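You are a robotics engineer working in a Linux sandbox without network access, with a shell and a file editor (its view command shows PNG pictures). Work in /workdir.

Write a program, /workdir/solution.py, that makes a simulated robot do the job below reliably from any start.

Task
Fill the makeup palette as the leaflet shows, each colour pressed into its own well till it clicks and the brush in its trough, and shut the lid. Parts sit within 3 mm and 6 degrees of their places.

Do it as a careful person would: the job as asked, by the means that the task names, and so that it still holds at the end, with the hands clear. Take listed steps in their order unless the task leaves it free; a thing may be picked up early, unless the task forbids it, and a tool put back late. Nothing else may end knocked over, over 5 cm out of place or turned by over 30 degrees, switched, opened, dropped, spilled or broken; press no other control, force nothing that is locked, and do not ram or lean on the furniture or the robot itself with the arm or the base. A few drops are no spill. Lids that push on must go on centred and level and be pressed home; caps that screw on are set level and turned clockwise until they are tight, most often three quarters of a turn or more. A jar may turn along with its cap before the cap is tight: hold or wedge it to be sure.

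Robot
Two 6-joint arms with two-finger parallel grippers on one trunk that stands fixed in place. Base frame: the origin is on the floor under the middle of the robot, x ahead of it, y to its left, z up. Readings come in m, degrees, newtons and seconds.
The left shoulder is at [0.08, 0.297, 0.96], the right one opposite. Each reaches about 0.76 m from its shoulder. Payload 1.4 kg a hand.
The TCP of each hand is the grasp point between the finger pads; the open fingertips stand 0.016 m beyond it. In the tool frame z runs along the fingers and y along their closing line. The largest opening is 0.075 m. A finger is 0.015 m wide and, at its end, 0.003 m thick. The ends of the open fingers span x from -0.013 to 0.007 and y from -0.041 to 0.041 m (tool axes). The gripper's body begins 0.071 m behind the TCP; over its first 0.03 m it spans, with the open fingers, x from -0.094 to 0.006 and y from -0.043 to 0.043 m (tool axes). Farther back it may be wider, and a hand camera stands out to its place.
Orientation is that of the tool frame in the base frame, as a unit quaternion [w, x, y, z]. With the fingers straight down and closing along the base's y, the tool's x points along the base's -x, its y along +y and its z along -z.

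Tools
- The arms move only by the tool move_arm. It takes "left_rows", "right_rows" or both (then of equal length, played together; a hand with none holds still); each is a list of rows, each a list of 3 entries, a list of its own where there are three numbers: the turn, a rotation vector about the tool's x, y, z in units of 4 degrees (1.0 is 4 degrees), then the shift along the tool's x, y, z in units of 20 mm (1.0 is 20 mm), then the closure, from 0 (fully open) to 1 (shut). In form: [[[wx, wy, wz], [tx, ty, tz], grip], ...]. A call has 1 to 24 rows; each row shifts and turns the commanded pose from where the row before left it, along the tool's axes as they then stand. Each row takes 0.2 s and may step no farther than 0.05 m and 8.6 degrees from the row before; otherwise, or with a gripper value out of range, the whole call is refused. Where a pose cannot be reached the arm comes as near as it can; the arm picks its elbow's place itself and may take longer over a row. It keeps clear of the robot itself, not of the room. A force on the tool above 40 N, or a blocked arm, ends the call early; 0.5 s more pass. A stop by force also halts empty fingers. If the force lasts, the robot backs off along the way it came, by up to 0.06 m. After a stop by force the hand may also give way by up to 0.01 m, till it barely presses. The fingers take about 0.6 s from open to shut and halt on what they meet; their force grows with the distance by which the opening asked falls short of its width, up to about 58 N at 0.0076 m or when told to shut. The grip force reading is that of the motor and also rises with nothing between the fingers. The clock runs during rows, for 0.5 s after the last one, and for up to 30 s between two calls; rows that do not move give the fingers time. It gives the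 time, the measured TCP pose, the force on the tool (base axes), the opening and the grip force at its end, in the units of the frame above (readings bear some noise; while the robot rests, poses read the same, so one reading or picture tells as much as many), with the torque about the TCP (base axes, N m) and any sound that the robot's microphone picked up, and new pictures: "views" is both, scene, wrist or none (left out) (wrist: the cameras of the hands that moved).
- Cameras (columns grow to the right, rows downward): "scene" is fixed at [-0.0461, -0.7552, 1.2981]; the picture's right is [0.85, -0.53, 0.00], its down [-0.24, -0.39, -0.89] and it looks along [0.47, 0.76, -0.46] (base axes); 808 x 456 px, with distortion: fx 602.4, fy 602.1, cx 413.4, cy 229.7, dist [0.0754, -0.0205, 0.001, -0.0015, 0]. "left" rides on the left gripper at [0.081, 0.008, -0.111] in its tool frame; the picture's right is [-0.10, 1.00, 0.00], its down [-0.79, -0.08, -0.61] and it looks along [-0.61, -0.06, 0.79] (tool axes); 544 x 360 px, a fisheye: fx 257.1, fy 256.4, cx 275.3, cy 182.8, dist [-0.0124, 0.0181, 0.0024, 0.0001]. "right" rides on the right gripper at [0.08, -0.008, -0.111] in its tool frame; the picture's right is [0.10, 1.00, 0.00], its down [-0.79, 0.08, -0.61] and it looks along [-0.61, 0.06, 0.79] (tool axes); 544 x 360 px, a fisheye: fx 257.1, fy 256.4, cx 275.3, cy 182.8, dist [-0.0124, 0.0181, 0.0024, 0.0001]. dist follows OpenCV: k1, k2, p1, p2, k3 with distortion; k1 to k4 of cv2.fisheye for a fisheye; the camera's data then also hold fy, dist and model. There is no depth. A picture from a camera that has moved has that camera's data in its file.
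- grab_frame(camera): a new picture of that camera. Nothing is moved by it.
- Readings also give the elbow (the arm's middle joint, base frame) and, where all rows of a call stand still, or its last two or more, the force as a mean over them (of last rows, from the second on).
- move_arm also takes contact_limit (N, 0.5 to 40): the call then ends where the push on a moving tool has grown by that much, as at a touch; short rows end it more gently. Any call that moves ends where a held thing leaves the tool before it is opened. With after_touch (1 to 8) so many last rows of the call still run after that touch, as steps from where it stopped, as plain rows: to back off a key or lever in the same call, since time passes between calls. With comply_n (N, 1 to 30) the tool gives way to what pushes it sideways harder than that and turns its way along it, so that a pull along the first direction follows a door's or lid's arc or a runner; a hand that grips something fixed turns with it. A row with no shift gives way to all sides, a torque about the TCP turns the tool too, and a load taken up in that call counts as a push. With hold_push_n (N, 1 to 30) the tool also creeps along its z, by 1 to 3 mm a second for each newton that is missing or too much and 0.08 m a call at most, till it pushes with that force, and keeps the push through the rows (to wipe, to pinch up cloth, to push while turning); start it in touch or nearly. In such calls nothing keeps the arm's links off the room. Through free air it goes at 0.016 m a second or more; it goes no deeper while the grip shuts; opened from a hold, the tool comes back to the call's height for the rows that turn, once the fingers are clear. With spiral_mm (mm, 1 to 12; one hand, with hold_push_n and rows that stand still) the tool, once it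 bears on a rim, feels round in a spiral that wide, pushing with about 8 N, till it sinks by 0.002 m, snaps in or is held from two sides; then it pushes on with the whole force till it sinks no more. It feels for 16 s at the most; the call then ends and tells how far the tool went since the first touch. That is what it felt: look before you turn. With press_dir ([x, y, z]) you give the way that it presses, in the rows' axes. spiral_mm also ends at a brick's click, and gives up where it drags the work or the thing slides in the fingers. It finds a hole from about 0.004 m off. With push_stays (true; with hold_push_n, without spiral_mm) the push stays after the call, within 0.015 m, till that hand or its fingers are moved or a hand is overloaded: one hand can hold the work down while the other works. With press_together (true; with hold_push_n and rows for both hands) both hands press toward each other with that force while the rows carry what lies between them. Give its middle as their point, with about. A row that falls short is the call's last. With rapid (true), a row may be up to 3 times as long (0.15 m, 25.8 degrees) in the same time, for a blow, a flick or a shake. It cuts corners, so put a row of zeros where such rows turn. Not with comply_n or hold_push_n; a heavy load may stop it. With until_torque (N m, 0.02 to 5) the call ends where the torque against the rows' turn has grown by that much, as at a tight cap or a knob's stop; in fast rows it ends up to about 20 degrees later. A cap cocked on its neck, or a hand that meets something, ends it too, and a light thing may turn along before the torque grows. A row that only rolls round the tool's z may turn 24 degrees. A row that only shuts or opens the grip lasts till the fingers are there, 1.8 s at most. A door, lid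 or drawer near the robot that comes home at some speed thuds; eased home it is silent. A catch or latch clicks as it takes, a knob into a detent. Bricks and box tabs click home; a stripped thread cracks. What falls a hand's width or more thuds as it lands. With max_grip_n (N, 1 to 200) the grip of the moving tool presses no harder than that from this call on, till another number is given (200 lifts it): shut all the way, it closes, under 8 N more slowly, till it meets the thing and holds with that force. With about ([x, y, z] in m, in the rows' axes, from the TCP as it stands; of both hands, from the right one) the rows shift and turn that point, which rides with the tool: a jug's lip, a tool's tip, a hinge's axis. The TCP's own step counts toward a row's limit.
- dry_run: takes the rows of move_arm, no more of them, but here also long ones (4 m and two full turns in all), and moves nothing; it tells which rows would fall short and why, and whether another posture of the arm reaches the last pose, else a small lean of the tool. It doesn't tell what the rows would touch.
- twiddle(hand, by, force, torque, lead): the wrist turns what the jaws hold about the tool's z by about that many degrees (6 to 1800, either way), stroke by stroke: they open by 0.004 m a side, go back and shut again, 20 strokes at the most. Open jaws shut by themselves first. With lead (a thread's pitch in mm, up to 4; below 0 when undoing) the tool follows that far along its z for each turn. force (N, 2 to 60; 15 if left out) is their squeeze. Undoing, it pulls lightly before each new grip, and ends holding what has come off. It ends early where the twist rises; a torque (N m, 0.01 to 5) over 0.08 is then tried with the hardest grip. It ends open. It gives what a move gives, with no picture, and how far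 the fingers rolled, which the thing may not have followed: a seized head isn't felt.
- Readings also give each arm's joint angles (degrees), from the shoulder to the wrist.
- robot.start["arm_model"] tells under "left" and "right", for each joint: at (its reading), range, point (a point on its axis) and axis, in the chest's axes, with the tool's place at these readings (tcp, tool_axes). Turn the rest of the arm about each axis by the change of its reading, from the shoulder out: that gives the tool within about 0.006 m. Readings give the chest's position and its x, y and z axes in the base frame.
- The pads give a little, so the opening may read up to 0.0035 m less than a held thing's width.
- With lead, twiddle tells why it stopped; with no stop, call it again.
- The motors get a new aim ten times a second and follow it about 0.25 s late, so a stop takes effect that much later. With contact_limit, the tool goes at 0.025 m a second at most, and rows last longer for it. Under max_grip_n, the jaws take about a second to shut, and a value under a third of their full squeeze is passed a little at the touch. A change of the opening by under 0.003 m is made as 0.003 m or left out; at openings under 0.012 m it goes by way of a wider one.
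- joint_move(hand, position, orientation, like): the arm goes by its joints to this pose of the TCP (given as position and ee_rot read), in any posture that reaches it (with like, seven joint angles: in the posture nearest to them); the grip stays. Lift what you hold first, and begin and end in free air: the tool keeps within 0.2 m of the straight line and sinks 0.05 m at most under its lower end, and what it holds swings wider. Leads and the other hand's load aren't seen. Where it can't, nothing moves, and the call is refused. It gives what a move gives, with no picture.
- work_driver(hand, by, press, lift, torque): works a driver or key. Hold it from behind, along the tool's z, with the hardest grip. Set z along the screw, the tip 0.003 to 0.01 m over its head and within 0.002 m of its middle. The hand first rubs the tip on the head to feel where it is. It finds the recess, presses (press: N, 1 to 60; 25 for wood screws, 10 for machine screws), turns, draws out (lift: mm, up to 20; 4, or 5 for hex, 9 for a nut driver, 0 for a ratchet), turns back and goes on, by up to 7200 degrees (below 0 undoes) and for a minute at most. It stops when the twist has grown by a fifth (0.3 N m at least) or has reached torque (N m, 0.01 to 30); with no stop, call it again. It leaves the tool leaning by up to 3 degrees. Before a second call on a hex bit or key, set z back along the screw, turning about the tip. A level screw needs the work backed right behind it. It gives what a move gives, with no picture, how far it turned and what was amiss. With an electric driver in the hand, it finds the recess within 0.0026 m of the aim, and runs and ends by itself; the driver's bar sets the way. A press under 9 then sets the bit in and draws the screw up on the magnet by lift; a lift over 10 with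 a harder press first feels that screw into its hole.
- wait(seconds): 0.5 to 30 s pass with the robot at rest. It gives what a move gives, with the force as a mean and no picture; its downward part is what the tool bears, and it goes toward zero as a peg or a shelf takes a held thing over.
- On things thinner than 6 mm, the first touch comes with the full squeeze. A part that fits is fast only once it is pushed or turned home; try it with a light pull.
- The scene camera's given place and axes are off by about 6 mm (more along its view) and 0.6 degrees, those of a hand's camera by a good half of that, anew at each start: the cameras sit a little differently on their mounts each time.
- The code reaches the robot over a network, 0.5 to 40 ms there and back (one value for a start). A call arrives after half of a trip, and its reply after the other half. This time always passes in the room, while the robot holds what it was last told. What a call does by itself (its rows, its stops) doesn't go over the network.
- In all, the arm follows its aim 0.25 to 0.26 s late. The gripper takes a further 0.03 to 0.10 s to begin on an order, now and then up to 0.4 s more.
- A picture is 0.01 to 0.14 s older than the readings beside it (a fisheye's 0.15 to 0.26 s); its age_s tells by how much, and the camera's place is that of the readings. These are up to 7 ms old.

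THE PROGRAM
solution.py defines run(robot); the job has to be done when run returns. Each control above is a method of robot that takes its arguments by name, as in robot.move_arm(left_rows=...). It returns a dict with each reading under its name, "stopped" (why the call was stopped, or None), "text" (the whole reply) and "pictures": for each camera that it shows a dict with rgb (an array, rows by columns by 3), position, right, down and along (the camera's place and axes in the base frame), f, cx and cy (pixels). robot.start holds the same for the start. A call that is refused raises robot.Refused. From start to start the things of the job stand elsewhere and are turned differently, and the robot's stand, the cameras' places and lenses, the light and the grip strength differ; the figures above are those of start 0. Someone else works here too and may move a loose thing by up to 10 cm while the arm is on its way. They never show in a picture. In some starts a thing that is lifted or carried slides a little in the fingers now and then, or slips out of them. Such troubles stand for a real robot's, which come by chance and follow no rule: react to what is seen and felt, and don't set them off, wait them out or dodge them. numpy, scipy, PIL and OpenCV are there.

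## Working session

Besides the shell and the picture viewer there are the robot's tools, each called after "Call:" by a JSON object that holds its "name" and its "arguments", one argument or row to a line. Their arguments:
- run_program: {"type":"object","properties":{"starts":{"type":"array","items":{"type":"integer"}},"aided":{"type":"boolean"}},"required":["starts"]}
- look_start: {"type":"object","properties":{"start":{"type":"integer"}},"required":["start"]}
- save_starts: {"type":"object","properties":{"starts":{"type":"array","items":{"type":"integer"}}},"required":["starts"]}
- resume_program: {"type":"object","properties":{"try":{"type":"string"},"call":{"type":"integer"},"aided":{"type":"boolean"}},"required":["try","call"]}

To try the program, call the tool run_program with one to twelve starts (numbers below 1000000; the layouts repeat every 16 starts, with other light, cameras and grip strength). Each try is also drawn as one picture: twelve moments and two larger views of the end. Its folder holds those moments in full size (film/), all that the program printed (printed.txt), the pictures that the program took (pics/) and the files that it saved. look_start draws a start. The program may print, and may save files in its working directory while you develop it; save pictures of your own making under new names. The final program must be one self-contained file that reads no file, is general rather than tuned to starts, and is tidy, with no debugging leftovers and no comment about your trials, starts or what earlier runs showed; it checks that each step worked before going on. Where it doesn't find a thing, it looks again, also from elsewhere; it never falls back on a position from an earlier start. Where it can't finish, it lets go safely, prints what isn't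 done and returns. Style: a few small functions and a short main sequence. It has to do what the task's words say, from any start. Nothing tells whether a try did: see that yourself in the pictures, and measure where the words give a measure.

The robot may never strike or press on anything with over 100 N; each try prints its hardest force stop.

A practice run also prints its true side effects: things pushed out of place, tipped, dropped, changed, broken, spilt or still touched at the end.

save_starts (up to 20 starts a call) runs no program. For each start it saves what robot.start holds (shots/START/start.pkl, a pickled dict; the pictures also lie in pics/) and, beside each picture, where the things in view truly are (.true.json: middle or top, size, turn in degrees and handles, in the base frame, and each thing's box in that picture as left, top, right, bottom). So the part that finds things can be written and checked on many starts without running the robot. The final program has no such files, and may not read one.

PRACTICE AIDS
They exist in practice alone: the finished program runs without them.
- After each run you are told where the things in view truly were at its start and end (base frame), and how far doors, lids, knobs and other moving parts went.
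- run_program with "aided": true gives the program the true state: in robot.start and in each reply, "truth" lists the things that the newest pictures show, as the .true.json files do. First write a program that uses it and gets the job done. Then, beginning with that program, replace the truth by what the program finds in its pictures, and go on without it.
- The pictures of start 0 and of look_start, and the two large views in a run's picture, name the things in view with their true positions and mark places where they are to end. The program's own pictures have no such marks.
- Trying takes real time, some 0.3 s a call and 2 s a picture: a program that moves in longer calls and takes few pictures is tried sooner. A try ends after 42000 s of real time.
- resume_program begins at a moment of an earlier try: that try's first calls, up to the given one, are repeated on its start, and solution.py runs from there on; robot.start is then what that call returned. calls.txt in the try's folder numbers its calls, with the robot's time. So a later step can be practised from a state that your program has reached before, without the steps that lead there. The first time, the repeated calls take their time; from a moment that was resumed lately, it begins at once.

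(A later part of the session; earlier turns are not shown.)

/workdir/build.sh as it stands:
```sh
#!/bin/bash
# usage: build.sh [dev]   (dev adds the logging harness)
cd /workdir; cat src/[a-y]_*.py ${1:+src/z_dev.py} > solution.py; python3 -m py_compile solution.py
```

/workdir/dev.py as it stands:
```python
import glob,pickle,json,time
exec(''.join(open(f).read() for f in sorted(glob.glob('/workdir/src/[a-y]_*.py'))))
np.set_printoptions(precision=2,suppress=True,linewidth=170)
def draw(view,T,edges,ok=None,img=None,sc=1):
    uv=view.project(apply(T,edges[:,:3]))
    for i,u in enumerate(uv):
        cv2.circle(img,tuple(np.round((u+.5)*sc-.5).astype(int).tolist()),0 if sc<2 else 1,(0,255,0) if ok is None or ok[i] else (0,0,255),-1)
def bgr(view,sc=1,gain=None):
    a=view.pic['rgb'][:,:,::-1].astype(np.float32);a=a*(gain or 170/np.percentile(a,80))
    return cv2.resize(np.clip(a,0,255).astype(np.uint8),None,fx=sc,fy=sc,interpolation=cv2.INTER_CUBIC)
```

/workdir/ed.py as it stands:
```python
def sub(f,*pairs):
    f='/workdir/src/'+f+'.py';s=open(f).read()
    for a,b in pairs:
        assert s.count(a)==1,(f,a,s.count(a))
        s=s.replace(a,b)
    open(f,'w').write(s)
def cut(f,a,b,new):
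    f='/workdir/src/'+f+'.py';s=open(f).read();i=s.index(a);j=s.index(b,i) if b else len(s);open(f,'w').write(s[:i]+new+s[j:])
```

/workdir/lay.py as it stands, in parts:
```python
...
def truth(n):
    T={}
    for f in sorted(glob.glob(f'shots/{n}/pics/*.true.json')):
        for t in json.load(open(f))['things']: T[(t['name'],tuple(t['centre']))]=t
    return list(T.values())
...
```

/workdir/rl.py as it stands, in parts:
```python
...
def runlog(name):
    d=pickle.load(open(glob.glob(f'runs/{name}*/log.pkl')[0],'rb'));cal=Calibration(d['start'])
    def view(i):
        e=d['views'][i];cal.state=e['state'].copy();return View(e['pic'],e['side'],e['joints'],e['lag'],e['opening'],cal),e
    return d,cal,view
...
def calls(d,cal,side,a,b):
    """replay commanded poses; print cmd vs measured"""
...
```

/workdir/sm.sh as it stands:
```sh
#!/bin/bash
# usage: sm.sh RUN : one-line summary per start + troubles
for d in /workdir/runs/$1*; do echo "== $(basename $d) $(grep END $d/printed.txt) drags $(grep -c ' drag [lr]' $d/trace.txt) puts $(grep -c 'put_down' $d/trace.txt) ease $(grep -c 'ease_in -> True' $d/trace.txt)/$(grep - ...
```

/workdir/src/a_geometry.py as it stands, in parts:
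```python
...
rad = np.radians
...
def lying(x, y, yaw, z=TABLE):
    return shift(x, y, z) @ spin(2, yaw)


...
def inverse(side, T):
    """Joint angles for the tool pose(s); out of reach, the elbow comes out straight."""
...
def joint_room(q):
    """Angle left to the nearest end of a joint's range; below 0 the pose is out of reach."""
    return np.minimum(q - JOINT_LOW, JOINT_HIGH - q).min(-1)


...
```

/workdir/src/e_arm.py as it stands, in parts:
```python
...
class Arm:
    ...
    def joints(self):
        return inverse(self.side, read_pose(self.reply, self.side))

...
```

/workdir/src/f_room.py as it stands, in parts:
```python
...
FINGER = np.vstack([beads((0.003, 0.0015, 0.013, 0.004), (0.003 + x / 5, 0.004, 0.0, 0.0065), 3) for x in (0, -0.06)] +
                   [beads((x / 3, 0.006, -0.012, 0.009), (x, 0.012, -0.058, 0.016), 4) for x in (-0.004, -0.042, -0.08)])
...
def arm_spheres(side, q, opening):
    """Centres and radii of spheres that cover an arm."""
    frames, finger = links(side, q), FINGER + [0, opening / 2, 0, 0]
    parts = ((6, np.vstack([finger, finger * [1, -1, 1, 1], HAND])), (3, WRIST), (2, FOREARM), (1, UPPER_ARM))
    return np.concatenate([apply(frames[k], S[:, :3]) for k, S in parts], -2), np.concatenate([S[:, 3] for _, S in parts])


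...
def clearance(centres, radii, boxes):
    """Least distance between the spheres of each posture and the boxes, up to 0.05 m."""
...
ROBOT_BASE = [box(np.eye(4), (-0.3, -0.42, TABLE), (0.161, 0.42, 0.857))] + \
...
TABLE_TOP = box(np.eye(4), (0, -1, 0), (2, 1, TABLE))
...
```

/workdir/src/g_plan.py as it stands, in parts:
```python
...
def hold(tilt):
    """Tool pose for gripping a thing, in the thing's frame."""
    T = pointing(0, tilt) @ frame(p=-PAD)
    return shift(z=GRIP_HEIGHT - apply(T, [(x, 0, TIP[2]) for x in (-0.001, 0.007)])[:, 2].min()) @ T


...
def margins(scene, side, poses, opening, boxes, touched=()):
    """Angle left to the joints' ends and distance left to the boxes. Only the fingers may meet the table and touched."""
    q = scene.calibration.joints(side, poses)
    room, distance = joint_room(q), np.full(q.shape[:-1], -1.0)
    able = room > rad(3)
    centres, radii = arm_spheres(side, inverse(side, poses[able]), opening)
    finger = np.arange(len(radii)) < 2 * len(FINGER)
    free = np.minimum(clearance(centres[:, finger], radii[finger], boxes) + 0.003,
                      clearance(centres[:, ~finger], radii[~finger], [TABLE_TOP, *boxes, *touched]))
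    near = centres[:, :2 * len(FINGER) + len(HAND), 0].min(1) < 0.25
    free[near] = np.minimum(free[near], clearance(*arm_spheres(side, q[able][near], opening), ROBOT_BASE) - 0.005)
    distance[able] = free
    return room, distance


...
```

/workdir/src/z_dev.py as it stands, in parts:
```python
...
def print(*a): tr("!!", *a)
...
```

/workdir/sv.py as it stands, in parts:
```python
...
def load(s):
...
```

```bash
cd /workdir && export OMP_NUM_THREADS=1 OPENBLAS_NUM_THREADS=1 && cat > t2.py <<'E'
from rl import *
from t8 import *
E=[]
for f in sorted(glob.glob('/tmp/sv_0*.pkl')):
    S,V,T,out=pickle.load(open(f,'rb'));e=[]
    for s in out:
        t=min(T,key=lambda t:np.linalg.norm(s['pose'][:2,3]-t['centre'][:2]))
        if s['dist']<.03 and t['centre'][0]<.36: e.append(s['pose'][:2,3]-t['centre'][:2])
    if e: E.append(np.median(e,0)*1000)
print(np.array(E).round(0).T)
print([(n,min(t['centre'][0] for t in truth(n) if 'pan' in t['name'] or 'brush' in t['name'])) for n in range(16)])
for f in ('/tmp/sv_023_start33.pkl','/tmp/sv_022_start17.pkl'):
  S,V,T,out=pickle.load(open(f,'rb'))
  for x in (.185,.18,.175,.17):
    for side,y in (('right',-.198),('left',.05)):
        G=lying(x,y,0)@np.array([hold(rad(t)) for t in (-35,-30,-25,-20)])
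        q=S.calibration.joints(side,G);c,r=arm_spheres(side,inverse(side,G),.048);cn,r=arm_spheres(side,q,.048);fi=np.arange(len(r))<2*len(FINGER)
        print(x,side,'room',np.degrees(joint_room(q)).round(0),'finger',clearance(c[:,fi],r[fi],ROBOT_BASE)*1e3+3,'hand',clearance(c[:,~fi],r[~fi],ROBOT_BASE+[TABLE_TOP])*1e3,'nominal',clearance(cn,r,ROBOT_BASE)*1e3-5)
E
python t2.py
```

```text
[[-4.  5. -6.  1. -3.  7. -5.  1.  3. -4. -7.  1. -2. -9. -6. -1.  5. 12. 10.  2.  3. 13.]
 [-2.  1.  5.  4.  0.  4.  4.  4. -1. -1. -3. -1. -0. -2.  6. -3.  5.  0. -2. -3.  5.  2.]]
[(0, 0.306), (1, 0.188), (2, 0.296), (3, 0.263), (4, 0.195), (5, 0.411), (6, 0.349), (7, 0.409), (8, 0.349), (9, 0.236), (10, 0.206), (11, 0.247), (12, 0.345), (13, 0.332), (14, 0.349), (15, 0.309)]
0.185 right room [38. 42. 40. 35.] finger [21.2  21.2  21.22 21.25] hand [25.17 27.51 23.45 20.89] nominal [12.83 12.88 12.94 13.  ]
0.185 left room [31. 36. 40. 45.] finger [21.2  21.2  21.22 21.25] hand [25.17 27.51 23.45 20.89] nominal [10.56 10.53 10.54 10.58]
0.18 right room [39. 43. 38. 34.] finger [16.2  16.2  16.22 16.25] hand [25.17 26.02 23.32 20.89] nominal [7.79 7.85 7.9  7.95]
0.18 left room [32. 36. 41. 45.] finger [16.2  16.2  16.22 16.25] hand [25.17 26.02 23.32 20.89] nominal [5.55 5.51 5.51 5.55]
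0.175 right room [39. 42. 37. 33.] finger [11.2  11.2  11.22 11.25] hand [25.17 25.04 23.32 20.89] nominal [2.76 2.81 2.85 2.9 ]
0.175 left room [33. 37. 42. 46.] finger [11.2  11.2  11.22 11.25] hand [25.17 25.04 23.32 20.89] nominal [0.53 0.49 0.49 0.52]
0.17 right room [40. 40. 36. 32.] finger [6.2  6.2  6.22 6.25] hand [25.17 24.61 23.32 20.89] nominal [-2.27 -2.23 -2.19 -2.15]
0.17 left room [33. 38. 43. 47.] finger [6.2  6.2  6.22 6.25] hand [25.17 24.61 23.32 20.89] nominal [-4.49 -4.53 -4.54 -4.52]
0.185 right room [37. 42. 40. 36.] finger [21.2  21.2  21.22 21.25] hand [25.17 27.51 23.45 20.89] nominal [13.87 14.   14.12 14.24]
0.185 left room [31. 36. 41. 45.] finger [21.2  21.2  21.22 21.25] hand [25.17 27.51 23.45 20.89] nominal [11.78 11.73 11.72 11.73]
0.18 right room [38. 43. 39. 35.] finger [16.2  16.2  16.22 16.25] hand [25.17 26.02 23.32 20.89] nominal [8.85 8.97 9.09 9.19]
0.18 left room [32. 37. 41. 46.] finger [16.2  16.2  16.22 16.25] hand [25.17 26.02 23.32 20.89] nominal [6.76 6.7  6.69 6.7 ]
0.175 right room [39. 42. 38. 34.] finger [11.2  11.2  11.22 11.25] hand [25.17 25.04 23.32 20.89] nominal [3.83 3.94 4.05 4.15]
0.175 left room [33. 38. 42. 46.] finger [11.2  11.2  11.22 11.25] hand [25.17 25.04 23.32 20.89] nominal [1.73 1.68 1.65 1.66]
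0.17 right room [40. 41. 37. 32.] finger [6.2  6.2  6.22 6.25] hand [25.17 24.61 23.32 20.89] nominal [-1.19 -1.09 -0.99 -0.89]
0.17 left room [34. 38. 43. 47.] finger [6.2  6.2  6.22 6.25] hand [25.17 24.61 23.32 20.89] nominal [-3.3  -3.35 -3.38 -3.37]
```

```bash
cd /workdir && export OMP_NUM_THREADS=1 OPENBLAS_NUM_THREADS=1 && cat > /tmp/e.py <<'E'
from ed import *
sub('g_plan',('''    free[near] = np.minimum(free[near], clearance(*arm_spheres(side, q[able][near], opening), ROBOT_BASE) - 0.005)
''','''    as_read = clearance(*arm_spheres(side, q[able][near], opening), ROBOT_BASE)  # the robot's own guard goes by this
    free[near] = np.minimum(free[near], 0.7 * as_read + 0.0025)
'''))
E
PYTHONPATH=. python /tmp/e.py; python lint.py; ./build.sh dev
```

```text
unused: {'well_rim', 'hold'}
unused attrs: {'edges'}
long lines: [] lines 2120
```

Call:
{"name": "run_program", "arguments": {
  "starts": [65,81,69,74,76,77],
  "aided": true
}}

```text
start 65: the program ran to its end; ended at 861 s after 630 calls; force stops 0; side effects: none; picture: runs/028_start65/film.png
truly, at the start (base frame, m): makeup palette middle [0.382, -0.094, 0.746], turned -82.0 degrees; palette brush middle [0.384, -0.295, 0.746], turned 83.0 degrees; eye shadow pan middle [0.188, 0.051, 0.746], turned -146.0 degrees; eye shadow pan middle [0.29, 0.209, 0.746], turned -13.0 degrees; eye shadow pan middle [0.437, 0.076, 0.746], turned -123.0 degrees; eye shadow pan middle [0.369, 0.214, 0.746], turned 131.0 degrees; eye shadow pan middle [0.421, 0.13, 0.746], turned 168.0 degrees; eye shadow pan middle [0.269, 0.102, 0.746], turned -109.0 degrees; eye shadow pan middle [0.259, 0.011, 0.746], turned 41.0 degrees; eye shadow pan middle [0.371, 0.297, 0.746], turned -142.0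 degrees; blush pan middle [0.189, -0.195, 0.746], turned 90.0 degrees; blush pan middle [0.219, -0.403, 0.746], turned 53.0 degrees; blush pan middle [0.289, -0.275, 0.746], turned 38.0 degrees; blush pan middle [0.456, -0.366, 0.746], turned -174.0 degrees; palette lid middle [0.5, -0.078, 0.814], turned to 118.0 degrees (shut 0.0, open 118.0); palette leaflet middle [0.584, 0.255, 0.873], turned -90.0 degrees
truly, at the end (base frame, m): makeup palette middle [0.376, -0.091, 0.746], turned -81.0 degrees; palette brush middle [0.389, -0.184, 0.752], turned 9.0 degrees; eye shadow pan middle [0.407, 0.007, 0.753], turned 98.0 degrees; eye shadow pan middle [0.414, -0.039, 0.753], turned 98.0 degrees; eye shadow pan middle [0.421, -0.084, 0.753], turned -82.0 degrees; eye shadow pan middle [0.428, -0.13, 0.753], turned 9.0 degrees; eye shadow pan middle [0.364, 0.0, 0.753], turned -82.0 degrees; eye shadow pan middle [0.37, -0.045, 0.753], turned 8.0 degrees; eye shadow pan middle [0.377, -0.091, 0.753], turned 99.0 degrees; eye shadow pan middle [0.384, -0.136, 0.753], turned 99.0 degrees; blush pan middle [0.319, -0.006, 0.752], turned -60.0 degrees; blush pan middle [0.326, -0.052, 0.752], turned 17.0 degrees; blush pan middle [0.333, -0.097, 0.752], turned 0.0 degrees; blush pan middle [0.34, -0.143, 0.752], turned -138.0 degrees; door lever middle [0.039, 0.522, 1.021], turned to -0.0 degrees (shut 0.0, open 40.0); palette lid middle [0.375, -0.091, 0.762], turned to -0.0 degrees (shut 0.0, open 118.0)
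truly, parts that move: palette lid turns from 0 (shut) to 118 (open) degrees: 118 at the start, -0 to 118 on the way, -0 at the end; door lever turns from 0 (shut) to 40 (open) degrees: -0 at the start, -0 to -0 on the way, -0 at the end
END t 860.5 calls 630 empty [] lid 0

start 81: the program ran to its end; ended at 814 s after 615 calls; force stops 0; side effects: none; picture: runs/028_start81/film.png
truly, at the start (base frame, m): makeup palette middle [0.382, -0.094, 0.746], turned -82.0 degrees; palette brush middle [0.384, -0.295, 0.746], turned 83.0 degrees; eye shadow pan middle [0.188, 0.051, 0.746], turned -146.0 degrees; eye shadow pan middle [0.29, 0.209, 0.746], turned -13.0 degrees; eye shadow pan middle [0.437, 0.076, 0.746], turned -123.0 degrees; eye shadow pan middle [0.369, 0.214, 0.746], turned 131.0 degrees; eye shadow pan middle [0.421, 0.131, 0.746], turned 168.0 degrees; eye shadow pan middle [0.269, 0.102, 0.746], turned -109.0 degrees; eye shadow pan middle [0.259, 0.011, 0.746], turned 41.0 degrees; eye shadow pan middle [0.37, 0.297, 0.746], turned -142.0 degrees; blush pan middle [0.189, -0.195, 0.746], turned 90.0 degrees; blush pan middle [0.219, -0.402, 0.746], turned 53.0 degrees; blush pan middle [0.289, -0.275, 0.746], turned 38.0 degrees; blush pan middle [0.456, -0.366, 0.746], turned -174.0 degrees; palette lid middle [0.5, -0.078, 0.814], turned to 118.0 degrees (shut 0.0, open 118.0); palette leaflet middle [0.584, 0.255, 0.873], turned -90.0 degrees
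truly, at the end (base frame, m): makeup palette middle [0.378, -0.092, 0.746], turned -81.0 degrees; palette brush middle [0.392, -0.185, 0.752], turned 9.0 degrees; eye shadow pan middle [0.408, 0.006, 0.753], turned 98.0 degrees; eye shadow pan middle [0.415, -0.039, 0.753], turned 99.0 degrees; eye shadow pan middle [0.422, -0.085, 0.753], turned -82.0 degrees; eye shadow pan middle [0.429, -0.13, 0.753], turned 9.0 degrees; eye shadow pan middle [0.365, 0.0, 0.753], turned -82.0 degrees; eye shadow pan middle [0.372, -0.046, 0.753], turned 8.0 degrees; eye shadow pan middle [0.379, -0.091, 0.753], turned 98.0 degrees; eye shadow pan middle [0.386, -0.137, 0.753], turned 99.0 degrees; blush pan middle [0.32, -0.007, 0.752], turned -36.0 degrees; blush pan middle [0.327, -0.053, 0.752], turned 20.0 degrees; blush pan middle [0.334, -0.098, 0.752], turned 2.0 degrees; blush pan middle [0.342, -0.144, 0.752], turned -161.0 degrees; door lever middle [0.039, 0.522, 1.021], turned to -0.0 degrees (shut 0.0, open 40.0); palette lid middle [0.377, -0.092, 0.762], turned to -0.0 degrees (shut 0.0, open 118.0)
truly, parts that move: palette lid turns from 0 (shut) to 118 (open) degrees: 118 at the start, -0 to 118 on the way, -0 at the end; door lever turns from 0 (shut) to 40 (open) degrees: -0 at the start, -0 to -0 on the way, -0 at the end
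END t 814.4 calls 615 empty [] lid 0

start 69: the program ran to its end; ended at 1708 s after 1231 calls; force stops 0; side effects: none; picture: runs/028_start69/film.png
truly, at the start (base frame, m): makeup palette middle [0.638, -0.053, 0.746], turned 71.0 degrees; palette brush middle [0.676, -0.26, 0.746], turned -151.0 degrees; eye shadow pan middle [0.518, 0.138, 0.746], turned -134.0 degrees; eye shadow pan middle [0.49, 0.279, 0.746], turned -163.0 degrees; eye shadow pan middle [0.622, 0.38, 0.746], turned 137.0 degrees; eye shadow pan middle [0.448, 0.123, 0.746], turned -91.0 degrees; eye shadow pan middle [0.567, 0.258, 0.746], turned -109.0 degrees; eye shadow pan middle [0.521, 0.443, 0.746], turned -137.0 degrees; eye shadow pan middle [0.437, 0.366, 0.746], turned -155.0 degrees; eye shadow pan middle [0.573, 0.313, 0.746], turned -87.0 degrees; blush pan middle [0.464, 0.035, 0.746], turned -19.0 degrees; blush pan middle [0.411, -0.157, 0.746], turned 63.0 degrees; blush pan middle [0.539, -0.354, 0.746], turned -25.0 degrees; blush pan middle [0.483, -0.268, 0.746], turned 171.0 degrees; door lever middle [0.239, 0.622, 1.021], turned to -0.0 degrees (shut 0.0, open 40.0); palette lid middle [0.525, -0.015, 0.814], turned to 118.0 degrees (shut 0.0, open 118.0)
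truly, at the end (base frame, m): makeup palette middle [0.55, -0.103, 0.746], turned -32.0 degrees; palette brush middle [0.629, -0.154, 0.752], turned 58.0 degrees; eye shadow pan middle [0.495, -0.016, 0.753], turned 148.0 degrees; eye shadow pan middle [0.534, -0.041, 0.753], turned 58.0 degrees; eye shadow pan middle [0.573, -0.065, 0.753], turned -32.0 degrees; eye shadow pan middle [0.613, -0.089, 0.753], turned 148.0 degrees; eye shadow pan middle [0.472, -0.054, 0.753], turned 149.0 degrees; eye shadow pan middle [0.511, -0.078, 0.753], turned 59.0 degrees; eye shadow pan middle [0.55, -0.102, 0.753], turned 148.0 degrees; eye shadow pan middle [0.589, -0.126, 0.753], turned 148.0 degrees; blush pan middle [0.448, -0.092, 0.752], turned 61.0 degrees; blush pan middle [0.488, -0.116, 0.752], turned 35.0 degrees; blush pan middle [0.527, -0.14, 0.752], turned 33.0 degrees; blush pan middle [0.566, -0.165, 0.752], turned -88.0 degrees; door middle [-0.05, 0.622, 0.999], turned to 0.0 degrees (shut 0.0, open 100.0); palette lid middle [0.549, -0.104, 0.762], turned to -0.0 degrees (shut 0.0, open 118.0)
truly, parts that move: door lever turns from 0 (shut) to 40 (open) degrees: -0 at the start, -0 to -0 on the way, -0 at the end; palette lid turns from 0 (shut) to 118 (open) degrees: 118 at the start, -0 to 118 on the way, -0 at the end; door turns from 0 (shut) to 100 (open) degrees: 0 at the start, 0 to 0 on the way, 0 at the end
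END t 1707.5 calls 1231 empty [] lid 0

start 74: the program ran to its end; ended at 1029 s after 719 calls; force stops 0; side effects: none; picture: runs/028_start74/film.png
truly, at the start (base frame, m): makeup palette middle [0.393, -0.142, 0.746], turned 176.0 degrees; palette brush middle [0.405, -0.362, 0.746], turned -61.0 degrees; eye shadow pan middle [0.316, 0.024, 0.746], turned 147.0 degrees; eye shadow pan middle [0.276, 0.236, 0.746], turned 145.0 degrees; eye shadow pan middle [0.358, 0.134, 0.746], turned -73.0 degrees; eye shadow pan middle [0.293, 0.113, 0.746], turned 120.0 degrees; eye shadow pan middle [0.443, -0.021, 0.746], turned -51.0 degrees; eye shadow pan middle [0.45, 0.178, 0.746], turned -91.0 degrees; eye shadow pan middle [0.206, 0.041, 0.746], turned -62.0 degrees; eye shadow pan middle [0.296, 0.308, 0.746], turned -10.0 degrees; blush pan middle [0.252, -0.424, 0.746], turned 50.0 degrees; blush pan middle [0.42, -0.27, 0.746], turned 67.0 degrees; blush pan middle [0.221, -0.166, 0.746], turned -6.0 degrees; blush pan middle [0.25, -0.291, 0.746], turned 132.0 degrees; palette lid middle [0.385, -0.261, 0.814], turned to 118.0 degrees (shut 0.0, open 118.0); palette leaflet middle [0.584, 0.255, 0.873], turned -90.0 degrees
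truly, at the end (base frame, m): makeup palette middle [0.385, -0.001, 0.746], turned 135.0 degrees; palette brush middle [0.32, 0.066, 0.752], turned -135.0 degrees; eye shadow pan middle [0.419, -0.098, 0.753], turned 45.0 degrees; eye shadow pan middle [0.386, -0.065, 0.753], turned -135.0 degrees; eye shadow pan middle [0.354, -0.033, 0.753], turned 136.0 degrees; eye shadow pan middle [0.321, -0.001, 0.753], turned 45.0 degrees; eye shadow pan middle [0.45, -0.067, 0.753], turned -135.0 degrees; eye shadow pan middle [0.417, -0.034, 0.753], turned -134.0 degrees; eye shadow pan middle [0.385, -0.002, 0.753], turned -135.0 degrees; eye shadow pan middle [0.352, 0.031, 0.753], turned 135.0 degrees; blush pan middle [0.482, -0.035, 0.752], turned -86.0 degrees; blush pan middle [0.449, -0.002, 0.752], turned 80.0 degrees; blush pan middle [0.416, 0.03, 0.752], turned -163.0 degrees; blush pan middle [0.384, 0.062, 0.752], turned -78.0 degrees; door lever middle [0.039, 0.522, 1.021], turned to -0.0 degrees (shut 0.0, open 40.0); palette leaflet middle [0.584, 0.255, 0.873], turned -90.0 degrees
truly, parts that move: palette lid turns from 0 (shut) to 118 (open) degrees: 118 at the start, -0 to 118 on the way, -0 at the end; door lever turns from 0 (shut) to 40 (open) degrees: -0 at the start, -0 to -0 on the way, -0 at the end
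END t 1029.1 calls 719 empty [] lid 0

start 76: the program ran to its end; ended at 1572 s after 784 calls; force stops 0; side effects: none; picture: runs/028_start76/film.png
truly, at the start (base frame, m): makeup palette middle [0.474, -0.029, 0.746], turned -92.0 degrees; palette brush middle [0.614, -0.213, 0.746], turned -161.0 degrees; eye shadow pan middle [0.591, 0.081, 0.746], turned -28.0 degrees; eye shadow pan middle [0.557, 0.181, 0.746], turned -52.0 degrees; eye shadow pan middle [0.416, 0.226, 0.746], turned -21.0 degrees; eye shadow pan middle [0.345, 0.064, 0.746], turned -43.0 degrees; eye shadow pan middle [0.379, 0.168, 0.746], turned -148.0 degrees; eye shadow pan middle [0.478, 0.201, 0.746], turned 90.0 degrees; eye shadow pan middle [0.588, 0.274, 0.746], turned 163.0 degrees; eye shadow pan middle [0.44, 0.347, 0.746], turned -42.0 degrees; blush pan middle [0.663, -0.078, 0.746], turned 13.0 degrees; blush pan middle [0.593, -0.34, 0.746], turned 71.0 degrees; blush pan middle [0.485, -0.228, 0.746], turned -91.0 degrees; blush pan middle [0.365, -0.239, 0.746], turned 46.0 degrees; palette lid middle [0.593, -0.034, 0.814], turned to 118.0 degrees (shut 0.0, open 118.0); door lever middle [0.189, 0.572, 1.021], turned to -0.0 degrees (shut 0.0, open 40.0)
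truly, at the end (base frame, m): makeup palette middle [0.393, 0.083, 0.757], turned -60.0 degrees; palette brush middle [0.614, -0.213, 0.746], turned -161.0 degrees; eye shadow pan middle [0.386, 0.185, 0.767], turned 31.0 degrees; eye shadow pan middle [0.409, 0.145, 0.764], turned -60.0 degrees; eye shadow pan middle [0.433, 0.105, 0.762], turned -60.0 degrees; eye shadow pan middle [0.478, 0.201, 0.746], turned 90.0 degrees; eye shadow pan middle [0.588, 0.274, 0.746], turned 163.0 degrees; eye shadow pan middle [0.44, 0.347, 0.746], turned -42.0 degrees; blush pan middle [0.462, -0.19, 0.746], turned -20.0 degrees; blush pan middle [0.593, -0.34, 0.746], turned 71.0 degrees; blush pan middle [0.456, -0.27, 0.746], turned -92.0 degrees; blush pan middle [0.365, -0.239, 0.746], turned 46.0 degrees; door lever middle [0.189, 0.572, 1.021], turned to -0.0 degrees (shut 0.0, open 40.0); palette lid middle [0.501, 0.141, 0.819], turned to 118.0 degrees (shut 0.0, open 118.0); door middle [-0.1, 0.572, 0.999], turned to 0.0 degrees (shut 0.0, open 100.0)
truly, parts that move: palette lid turns from 0 (shut) to 118 (open) degrees: 118 at the start, 118 to 118 on the way, 118 at the end; door lever turns from 0 (shut) to 40 (open) degrees: -0 at the start, -0 to -0 on the way, -0 at the end; door turns from 0 (shut) to 100 (open) degrees: 0 at the start, 0 to 0 on the way, 0 at the end
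END t 1571.7 calls 784 empty [2, 3, 4, 5, 6, 7, 8, 9, 10, 11, 12] lid 2.059488517353309

start 77: the program ran to its end; ended at 1023 s after 709 calls; force stops 0; side effects: none; picture: runs/028_start77/film.png
truly, at the start (base frame, m): makeup palette middle [0.589, -0.081, 0.746], turned -161.0 degrees; palette brush middle [0.529, -0.248, 0.746], turned -171.0 degrees; eye shadow pan middle [0.45, 0.28, 0.746], turned 117.0 degrees; eye shadow pan middle [0.491, 0.112, 0.746], turned -80.0 degrees; eye shadow pan middle [0.577, 0.309, 0.746], turned -150.0 degrees; eye shadow pan middle [0.524, 0.24, 0.746], turned -1.0 degrees; eye shadow pan middle [0.483, 0.378, 0.746], turned -38.0 degrees; eye shadow pan middle [0.379, 0.151, 0.746], turned 85.0 degrees; eye shadow pan middle [0.58, 0.159, 0.746], turned -12.0 degrees; eye shadow pan middle [0.366, 0.291, 0.746], turned -163.0 degrees; blush pan middle [0.479, -0.324, 0.746], turned 4.0 degrees; blush pan middle [0.579, 0.106, 0.746], turned -51.0 degrees; blush pan middle [0.389, -0.301, 0.746], turned -113.0 degrees; blush pan middle [0.332, 0.0, 0.746], turned 118.0 degrees; palette lid middle [0.628, -0.193, 0.814], turned to 118.0 degrees (shut 0.0, open 118.0)
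truly, at the end (base frame, m): makeup palette middle [0.443, -0.037, 0.746], turned -165.0 degrees; palette brush middle [0.351, -0.06, 0.752], turned -75.0 degrees; eye shadow pan middle [0.544, -0.057, 0.753], turned 14.0 degrees; eye shadow pan middle [0.499, -0.069, 0.753], turned -75.0 degrees; eye shadow pan middle [0.455, -0.081, 0.753], turned 105.0 degrees; eye shadow pan middle [0.41, -0.093, 0.753], turned -76.0 degrees; eye shadow pan middle [0.533, -0.015, 0.753], turned -165.0 degrees; eye shadow pan middle [0.488, -0.027, 0.753], turned 14.0 degrees; eye shadow pan middle [0.444, -0.038, 0.753], turned -75.0 degrees; eye shadow pan middle [0.399, -0.05, 0.753], turned 105.0 degrees; blush pan middle [0.521, 0.029, 0.752], turned 51.0 degrees; blush pan middle [0.477, 0.017, 0.752], turned -104.0 degrees; blush pan middle [0.432, 0.005, 0.752], turned -93.0 degrees; blush pan middle [0.388, -0.006, 0.752], turned 50.0 degrees; door lever middle [0.189, 0.572, 1.021], turned to -0.0 degrees (shut 0.0, open 40.0); palette lid middle [0.443, -0.037, 0.762], turned to -0.0 degrees (shut 0.0, open 118.0)
truly, parts that move: palette lid turns from 0 (shut) to 118 (open) degrees: 118 at the start, -0 to 118 on the way, -0 at the end; door turns from 0 (shut) to 100 (open) degrees: 0 at the start, 0 to 0 on the way, 0 at the end; door lever turns from 0 (shut) to 40 (open) degrees: -0 at the start, -0 to -0 on the way, -0 at the end
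END t 1023.1 calls 709 empty [] lid 0
```

```bash
cd /workdir; ./sm.sh 028 110 14; grep -E 'fill|put_down|!!|drag|plan_relay|pick_up [0-9]|find_things ->|press ->' runs/028_start76/trace.txt | cut -c1-300 | head -50
```

```text
== 028_start65 END t 860.5 calls 630 empty [] lid 0 drags 0 puts 2 ease 13/14
  96.6  54 !! Trouble: the thing has moved
 860.5 630 !! The palette is filled and shut.
== 028_start69 END t 1707.5 calls 1231 empty [] lid 0 drags 2 puts 16 ease 13/23
 417.8 273 !! Trouble: the thing has moved
 531.8 366 !! Trouble: the thing doesn't go into its well
 973.9 702 !! Trouble: the thing doesn't go into its well
1319.6 943 !! Trouble: the fingers are at the wrong height
1707.5 1231 !! The palette is filled and shut.
== 028_start74 END t 1029.1 calls 719 empty [] lid 0 drags 1 puts 2 ease 13/13
 176.7 112 !! Trouble: stopped in row 2 (right hand): the held thing left the tool; the commanded pose is now 
 203.2 131 !! Trouble: stopped in row 2 (right hand): the held thing left the tool; the commanded pose is now 
1029.1 719 !! The palette is filled and shut.
== 028_start76 END t 1571.7 calls 784 empty [2, 3, 4, 5, 6, 7, 8, 9, 10, 11, 12] lid 2.059488517353309 drags 20 puts 4 ease 2/3
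 318.6 207 !! Trouble: the palette has moved
 430.1 269 !! Trouble: the palette has moved
 491.3 296 !! Trouble: the palette has moved
 546.9 323 !! Trouble: the palette has moved
 607.0 350 !! Trouble: the palette has moved
 671.6 378 !! Trouble: the palette has moved
 726.1 405 !! Trouble: the palette has moved
 787.4 433 !! Trouble: the palette has moved
 851.2 460 !! Trouble: the palette has moved
 913.3 487 !! Trouble: the palette has moved
 974.9 515 !! Trouble: the palette has moved
1035.6 542 !! Trouble: the palette has moved
1095.2 569 !! Trouble: the palette has moved
1160.2 597 !! Trouble: the palette has moved
== 028_start77 END t 1023.1 calls 709 empty [] lid 0 drags 1 puts 2 ease 13/14
 144.7  78 !! Trouble: the palette has moved
 290.3 178 !! Trouble: the grip has missed
 297.0 182 !! Trouble: the thing has moved
1023.1 709 !! The palette is filled and shut.
== 028_start81 END t 814.4 calls 615 empty [] lid 0 drags 0 puts 2 ease 13/14
  89.9  53 !! Trouble: the thing has moved
 814.4 615 !! The palette is filled and shut.
  67.1  32  find_things -> (0.603,0.076,61) (0.570,0.177,38) (0.429,0.225,68) (0.355,0.062,46) (0.391,0.167,31) (0.490,0.199,-1) (0.602,0.271,71) (0.453,0.347,47) (0.674,-0.087,10) (0.599,-0.345,4) (0.493,-0.233,1) (0.372,-0.243,4) (0.619,-0.220,-161) cpu 16
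  67.1  32 plan_drag -> ('(0.443,-0.093,-104)', 'right', [10]) cpu 29
  67.1  32 plan_relay -> 0.09
 100.2  33 pick_up 10 (0.493,-0.233,1) 0
 115.2  45 put_down (0.465,-0.275,0)
 123.2  53 drag right (0.485,-0.034,-93) (0.443,-0.093,-104)
 145.3  68 drag -> (0.452,-0.076,-99)
 145.3  68 plan_relay -> 2.19
 149.2  69 pick_up 0 (0.603,0.076,61) 3
 167.4  83 put_down (0.590,0.100,0)
 177.3  92 fill 0 0.22 left 26.00
 177.3  92  pick_up 0 (0.592,0.096,-0) 0
 223.7 131  press -> True max F 20.30
 225.0 132 fill 1 0.23 left 26.00
 225.0 132  pick_up 1 (0.573,0.177,38) 0
 273.9 172  press -> True max F 16.70
 275.2 173 fill 2 0.55 left 33.00
 275.2 173  pick_up 2 (0.429,0.225,68) 0
 318.6 207 !! Trouble: the palette has moved
 321.1 209 put_down (0.465,0.100,30)
 366.5 239 plan_drag -> ('(0.526,-0.059,-54)', 'right', [8]) cpu 20
 366.5 239 plan_relay -> 1.30
 366.5 239 pick_up 8 (0.674,-0.087,10) 1
 410.5 256 put_down (0.465,-0.200,0)
 422.6 266 drag right (0.406,0.077,-60) (0.526,-0.059,-54)
 430.1 269 !! Trouble: the palette has moved
 470.7 293 plan_drag -> ('(0.517,-0.053,-56)', 'right', []) cpu 13
 470.7 293 drag right (0.407,0.078,-60) (0.517,-0.053,-56)
 491.3 296 !! Trouble: the palette has moved
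 528.5 320 plan_drag -> ('(0.521,-0.058,-55)', 'right', []) cpu 11
 528.5 320 drag right (0.406,0.078,-60) (0.521,-0.058,-55)
 546.9 323 !! Trouble: the palette has moved
 587.0 347 plan_drag -> ('(0.518,-0.049,-56)', 'right', []) cpu 13
 587.0 347 drag right (0.406,0.078,-60) (0.518,-0.049,-56)
 607.0 350 !! Trouble: the palette has moved
 648.7 375 plan_drag -> ('(0.525,-0.067,-55)', 'right', []) cpu 15
 648.7 375 drag right (0.406,0.078,-60) (0.525,-0.067,-55)
 671.6 378 !! Trouble: the palette has moved
 707.8 402 plan_drag -> ('(0.520,-0.051,-56)', 'right', []) cpu 11
 707.8 402 drag right (0.406,0.077,-60) (0.520,-0.051,-56)
 726.1 405 !! Trouble: the palette has moved
 767.0 430 plan_drag -> ('(0.524,-0.055,-56)', 'right', []) cpu 12
 767.0 430 drag right (0.406,0.078,-60) (0.524,-0.055,-56)
 787.4 433 !! Trouble: the palette has moved
 825.6 457 plan_drag -> ('(0.515,-0.043,-60)', 'right', []) cpu 18
 825.6 457 drag right (0.406,0.077,-60) (0.515,-0.043,-60)
 851.2 460 !! Trouble: the palette has moved
 892.7 484 plan_drag -> ('(0.520,-0.058,-55)', 'right', []) cpu 13
 892.7 484 drag right (0.405,0.079,-60) (0.520,-0.058,-55)
 913.3 487 !! Trouble: the palette has moved
```

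View /workdir/runs/028_start76/film.png

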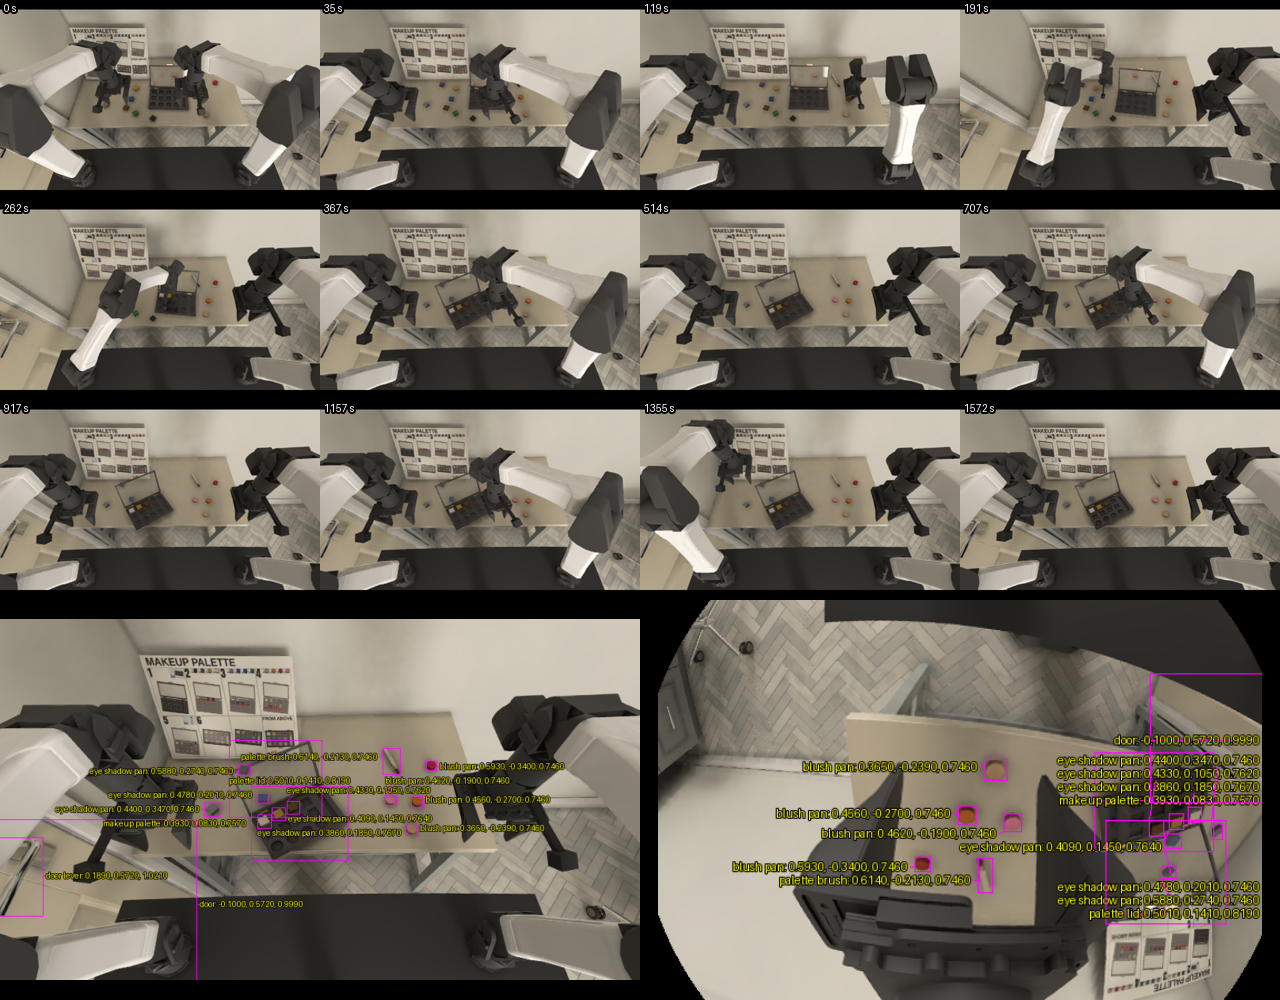

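```bash
cd /workdir && export OMP_NUM_THREADS=1 OPENBLAS_NUM_THREADS=1 && awk '$1>=275 && $1<=335' runs/028_start76/trace.txt | cut -c1-170; cat > t2.py <<'E'
from rl import *
d,cal,view=runlog('028_start76')
calls(d,cal,'left',190,212)
for i in range(186,214):
    o=d['log'][i]['o']
    T=[(t['name'][:6],t['centre'],t.get('tilt')) for t in o.get('truth',[]) if t['name'].startswith('makeup') or t['centre'][2]>.75 and 'pan' in t['name']]
    if T: print(i,o.get('heard'),T)
E
python t2.py
```

```text
 275.2 173 fill 2 0.55 left 33.00
 275.2 173  pick_up 2 (0.429,0.225,68) 0
 276.4 174   route -> left 2 [423.2 211.  813.3] yaw 68 tilt -33
 280.2 176   look -> #26 left
 280.2 176   refit -> True
 280.2 176   notice -> [2, 5, 7]
 282.4 177   settle -> [0.5 1.8 3.3]
 285.4 180   touch -> 4.00 err [-1.2  1.1  0.9] F 7.30
 285.4 180   feel -> True 0.22
 286.2 181   look -> #27 left
 286.2 181   refit -> True
 287.9 183   settle -> [ 0.6 -2.  -0.7]
 290.8 185  pick_up -> 27.00 [ 1.7  0.  14.1]
 290.8 185  set_in 2
 290.8 185   route -> left 3 [487.2 -84.7 811.3] yaw -9 tilt -33
 295.5 187   look -> #28 left
 295.5 187   check_load -> True x,y,z [ 0.6  0.1 14.8] tilt 0.91 err vs palette [-2.1 -1.1  2.9] true tilt 1
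 295.5 187   check_palette -> True surprise 7.30 [ 6.4 14.7 -1. ]
 304.1 194   touch -> 16.00 err [ 5.5 -1.4 -3.5] F 5.50
 305.1 195   ease_in (-1, 1)
 307.4 197    settle -> [ 0.9 -2.3  3.9]
 310.2 200    touch -> 4.00 err [ 0.4 -1.7  2.4] F 3.70
 313.8 202    ** None snap
 314.8 203   ease_in -> False [-1.4  0.8 -1.7  0.3 -0.3 -0.2] F 7.50
 316.6 205   route -> left 2 [485.8 -83.6 811.9] yaw -8 tilt -34
 318.6 207   look -> #29 left
 318.6 207   check_load -> True x,y,z [-4.9 -0.8 18.2] tilt 2.11 err vs palette [-12.5 -14.6   0.5] true tilt 4
 318.6 207   check_palette -> False surprise 8.60 [18.4 32.3 -1. ]
 318.6 207 !! Trouble: the palette has moved
 321.1 209 put_down (0.465,0.100,30)
 321.1 209  route -> left 3 [451.5  91.2 803.6] yaw 30 tilt -31
 324.7 211  look -> #30 left
 324.7 211  check_load -> True x,y,z [-5.  -0.5 18.4] tilt 2.38 err vs palette [-179.8  -73.9   -1.5] true tilt 4
 327.5 213  touch -> 1.00 err [-12.1   1.9  12. ] F 12.10
 327.5 213  feel -> False 95.77
 330.3 216 tour
 331.4 217  route -> left 2 [247.2 262.6 980. ] yaw 0 tilt 6
 335.0 219  look -> #31 left
 335.0 219  route -> left 2 [437.2 269.  980. ] yaw 0 tilt -12
190 3 p [487.86 -85.   779.24] cmd-meas [ -5.29   3.6  -16.17] dq [-0.03  1.63  0.11  0.07 -0.29  0.16] F [ 2.  -3.2  3.7] op 27.0
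191 3 p [489.89 -84.72 777.73] cmd-meas [ -6.29   2.93 -17.09] dq [-0.03  1.52  0.53 -0.35 -0.7   0.02] F [-5.1  6.2  4.5] op 27.0
192 4 p [490.57 -84.41 774.45] cmd-meas [ -8.07   3.24 -17.76] dq [-0.07  1.83 -0.16  0.69 -0.94  0.1 ] F [-0.4  1.8  3.2] op 27.0
193 4 p [490.77 -84.75 774.37] cmd-meas [ -7.8    2.53 -18.21] dq [-0.05  1.98 -0.35  0.67 -1.1   0.16] F [-3.7  4.9  5.5] op 27.0
194 2 p [491.58 -83.21 779.65] cmd-meas [ 2.08 -3.5  16.68] dq [-0.13 -1.49 -0.72  1.15  0.07 -0.08] F [ 2.1 -3.7 -2.7] op 27.0
195 4 p [490.44 -81.29 781.14] cmd-meas [ 3.27 -2.75 10.89] dq [ 0.14 -1.14  0.15 -0.38 -0.31  0.4 ] F [ 4.5 -5.1 -1.7] op 27.0
196 2 p [491.54 -81.39 782.52] cmd-meas [ 4.82 -5.74 14.72] dq [-0.12 -1.11 -0.79  0.26  0.12  0.1 ] F [-1.6  1.5 -2.4] op 27.0
197 1 p [492.25 -85.84 784.51] cmd-meas [-2.86  3.42 -7.61] dq [ 0.07  0.52  0.47 -0.05 -0.04  0.13] F [ 2.2 -1.   0.5] op 27.0
198 3 p [492.74 -84.82 777.36] cmd-meas [-1.28  2.11 -9.86] dq [ 0.17  1.13  0.03 -0.49 -0.38 -0.03] F [-0.3  0.3  2.1] op 27.0
199 2 p [492.79 -85.28 777.31] cmd-meas [ -1.54   2.16 -12.6 ] dq [ 0.17  1.52 -0.06 -0.65 -0.4   0.05] F [-0.5  0.8  3.7] op 27.0
200 5 p [489.96 -79.67 776.25] cmd-meas [ -9.75  13.61 -10.18] dq [ 0.31 -0.39  0.98  3.26  0.01 -0.45] F [ 3.5 -5.4 -0.9] op 27.0
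201 8 p [492.24 -83.24 773.3 ] cmd-meas [ -6.16   4.18 -19.08] dq [ 0.05  2.1  -0.28  0.41 -0.59  0.27] F [-5.1  4.7  4.5] op 27.0
202 2 p [491.68 -83.66 772.8 ] cmd-meas [ -9.6    6.15 -30.85] dq [ 0.17  3.46 -0.55  0.51 -1.24  0.63] F [-6.9  6.1  7.5] op 27.0
203 1 p [492.24 -83.67 773.7 ] cmd-meas [-0.5  -0.26 -0.44] dq [-0.16  0.11 -0.08  0.09  0.42  0.24] F [-6.5  7.6  0.1] op 27.0
204 3 p [487.31 -77.78 777.86] cmd-meas [ 7.7  -7.92 30.58] dq [-0.08 -2.54 -1.41  0.96  0.13 -0.28] F [-1.6  2.  -5.9] op 27.0
205 3 p [477.17 -71.72 786.58] cmd-meas [ 10.07 -13.01  32.37] dq [-0.32 -2.92 -0.77 -0.93  0.39  0.19] F [ 6.2 -4.1 -6.6] op 27.0
206 1 p [477.07 -71.82 786.47] cmd-meas [ 10.17 -12.91  32.47] dq [-0.31 -2.93 -0.77 -0.92  0.38  0.17] F [ 4.1 -4.8 -6.7] op 27.0
207 1 p [477.07 -71.82 786.57] cmd-meas [ 10.17 -12.91  32.37] dq [-0.31 -2.92 -0.77 -0.94  0.38  0.17] F [ 4.7 -3.9 -6.1] op 27.0
208 5 p [465.77 -62.63 800.41] cmd-meas [ 13.15 -11.57  35.3 ] dq [ 0.01 -2.45 -2.6   0.39  0.29 -0.06] F [ 0.9  0.7 -8. ] op 27.0
209 11 p [443.38  95.8  787.22] cmd-meas [11.45 -2.81 20.07] dq [ 0.04 -2.61 -0.11 -0.65  1.28  0.32] F [ 7.9 -6.  -6.3] op 27.0
210 1 p [443.79  96.94 786.68] cmd-meas [11.25 -3.51 20.57] dq [-0.02 -2.7  -0.09 -0.67  1.18  0.22] F [ 3.9 -2.3 -5.4] op 27.0
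211 3 p [445.03  97.25 782.18] cmd-meas [12.82 -1.26 -9.87] dq [ 0.85  1.81 -0.41 -3.68 -0.21 -0.14] F [-2.9 -2.1  6.5] op 27.0
186 None [('makeup', [0.44, -0.071, 0.746], 0), ('eye sh', [0.496, 0.015, 0.753], 0), ('eye sh', [0.491, -0.031, 0.753], 0), ('eye sh', [0.478, -0.076, 0.79], 1)]
187 None [('makeup', [0.44, -0.071, 0.746], 0), ('eye sh', [0.496, 0.015, 0.753], 0), ('eye sh', [0.491, -0.031, 0.753], 0), ('eye sh', [0.479, -0.075, 0.765], 1)]
188 None [('makeup', [0.44, -0.071, 0.746], 0), ('eye sh', [0.496, 0.015, 0.753], 0), ('eye sh', [0.491, -0.031, 0.753], 0), ('eye sh', [0.481, -0.077, 0.759], 1)]
189 None [('makeup', [0.44, -0.071, 0.746], 0), ('eye sh', [0.496, 0.015, 0.753], 0), ('eye sh', [0.491, -0.031, 0.753], 0), ('eye sh', [0.482, -0.078, 0.759], 0)]
190 None [('makeup', [0.44, -0.071, 0.746], 0), ('eye sh', [0.496, 0.015, 0.753], 0), ('eye sh', [0.491, -0.031, 0.753], 0), ('eye sh', [0.482, -0.078, 0.758], 0)]
191 None [('makeup', [0.44, -0.071, 0.746], 0), ('eye sh', [0.496, 0.015, 0.753], 0), ('eye sh', [0.491, -0.031, 0.753], 0), ('eye sh', [0.484, -0.078, 0.757], 0)]
192 None [('makeup', [0.44, -0.071, 0.746], 0), ('eye sh', [0.496, 0.015, 0.753], 0), ('eye sh', [0.491, -0.031, 0.753], 0), ('eye sh', [0.485, -0.077, 0.754], 0)]
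193 None [('makeup', [0.44, -0.071, 0.746], 0), ('eye sh', [0.496, 0.015, 0.753], 0), ('eye sh', [0.491, -0.031, 0.753], 0), ('eye sh', [0.485, -0.077, 0.754], 0)]
194 None [('makeup', [0.44, -0.071, 0.746], 0), ('eye sh', [0.496, 0.015, 0.753], 0), ('eye sh', [0.491, -0.031, 0.753], 0), ('eye sh', [0.485, -0.076, 0.757], 0)]
195 None [('makeup', [0.44, -0.071, 0.746], 0), ('eye sh', [0.496, 0.015, 0.753], 0), ('eye sh', [0.491, -0.031, 0.753], 0), ('eye sh', [0.485, -0.078, 0.762], 18)]
196 None [('makeup', [0.44, -0.071, 0.746], 0), ('eye sh', [0.496, 0.015, 0.753], 0), ('eye sh', [0.491, -0.031, 0.753], 0), ('eye sh', [0.486, -0.078, 0.763], 17)]
197 None [('makeup', [0.44, -0.071, 0.746], 0), ('eye sh', [0.496, 0.015, 0.753], 0), ('eye sh', [0.491, -0.031, 0.753], 0), ('eye sh', [0.49, -0.081, 0.766], 19)]
198 None [('makeup', [0.44, -0.071, 0.746], 0), ('eye sh', [0.496, 0.015, 0.753], 0), ('eye sh', [0.491, -0.031, 0.753], 0), ('eye sh', [0.489, -0.081, 0.759], 19)]
199 None [('makeup', [0.44, -0.071, 0.746], 0), ('eye sh', [0.496, 0.015, 0.753], 0), ('eye sh', [0.491, -0.031, 0.753], 0), ('eye sh', [0.489, -0.081, 0.759], 19)]
200 None [('makeup', [0.44, -0.071, 0.746], 0), ('eye sh', [0.496, 0.015, 0.753], 0), ('eye sh', [0.491, -0.031, 0.753], 0), ('eye sh', [0.486, -0.078, 0.759], 21)]
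201 snap [('makeup', [0.44, -0.071, 0.746], 0), ('eye sh', [0.496, 0.015, 0.753], 0), ('eye sh', [0.491, -0.031, 0.753], 0), ('eye sh', [0.485, -0.077, 0.753], 1)]
202 None [('makeup', [0.44, -0.071, 0.746], 0), ('eye sh', [0.496, 0.015, 0.753], 0), ('eye sh', [0.491, -0.031, 0.753], 0), ('eye sh', [0.485, -0.077, 0.753], 0)]
203 None [('makeup', [0.44, -0.071, 0.746], 0), ('eye sh', [0.496, 0.015, 0.753], 0), ('eye sh', [0.491, -0.031, 0.753], 0), ('eye sh', [0.485, -0.077, 0.753], 0)]
204 None [('makeup', [0.434, -0.065, 0.749], 1), ('eye sh', [0.489, 0.021, 0.756], 1), ('eye sh', [0.484, -0.025, 0.755], 1), ('eye sh', [0.478, -0.071, 0.755], 2)]
205 None [('makeup', [0.424, -0.057, 0.759], 4), ('eye sh', [0.479, 0.029, 0.766], 4), ('eye sh', [0.474, -0.017, 0.765], 4), ('eye sh', [0.469, -0.063, 0.763], 4)]
206 None [('makeup', [0.424, -0.057, 0.759], 4), ('eye sh', [0.479, 0.029, 0.767], 4), ('eye sh', [0.474, -0.017, 0.765], 4), ('eye sh', [0.469, -0.063, 0.763], 4)]
207 None [('makeup', [0.424, -0.057, 0.759], 4), ('eye sh', [0.479, 0.029, 0.767], 4), ('eye sh', [0.474, -0.017, 0.765], 4), ('eye sh', [0.469, -0.063, 0.763], 4)]
208 None [('makeup', [0.411, -0.047, 0.774], 8), ('eye sh', [0.468, 0.038, 0.783], 8), ('eye sh', [0.462, -0.007, 0.78], 8), ('eye sh', [0.456, -0.053, 0.776], 8)]
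209 None [('makeup', [0.391, 0.082, 0.761], 4), ('eye sh', [0.383, 0.184, 0.769], 4), ('eye sh', [0.407, 0.144, 0.767], 4), ('eye sh', [0.43, 0.105, 0.765], 4)]
210 None [('makeup', [0.391, 0.082, 0.761], 4), ('eye sh', [0.383, 0.184, 0.769], 4), ('eye sh', [0.407, 0.144, 0.767], 4), ('eye sh', [0.43, 0.105, 0.765], 4)]
211 None [('makeup', [0.393, 0.083, 0.757], 5), ('eye sh', [0.385, 0.184, 0.767], 5), ('eye sh', [0.408, 0.145, 0.764], 5), ('eye sh', [0.432, 0.105, 0.762], 5)]
212 None [('makeup', [0.393, 0.083, 0.757], 5), ('eye sh', [0.386, 0.184, 0.767], 5), ('eye sh', [0.409, 0.145, 0.764], 5), ('eye sh', [0.432, 0.105, 0.762], 5)]
213 None [('makeup', [0.393, 0.083, 0.757], 5), ('eye sh', [0.386, 0.185, 0.767], 5), ('eye sh', [0.409, 0.145, 0.764], 5), ('eye sh', [0.433, 0.105, 0.762], 5)]
```

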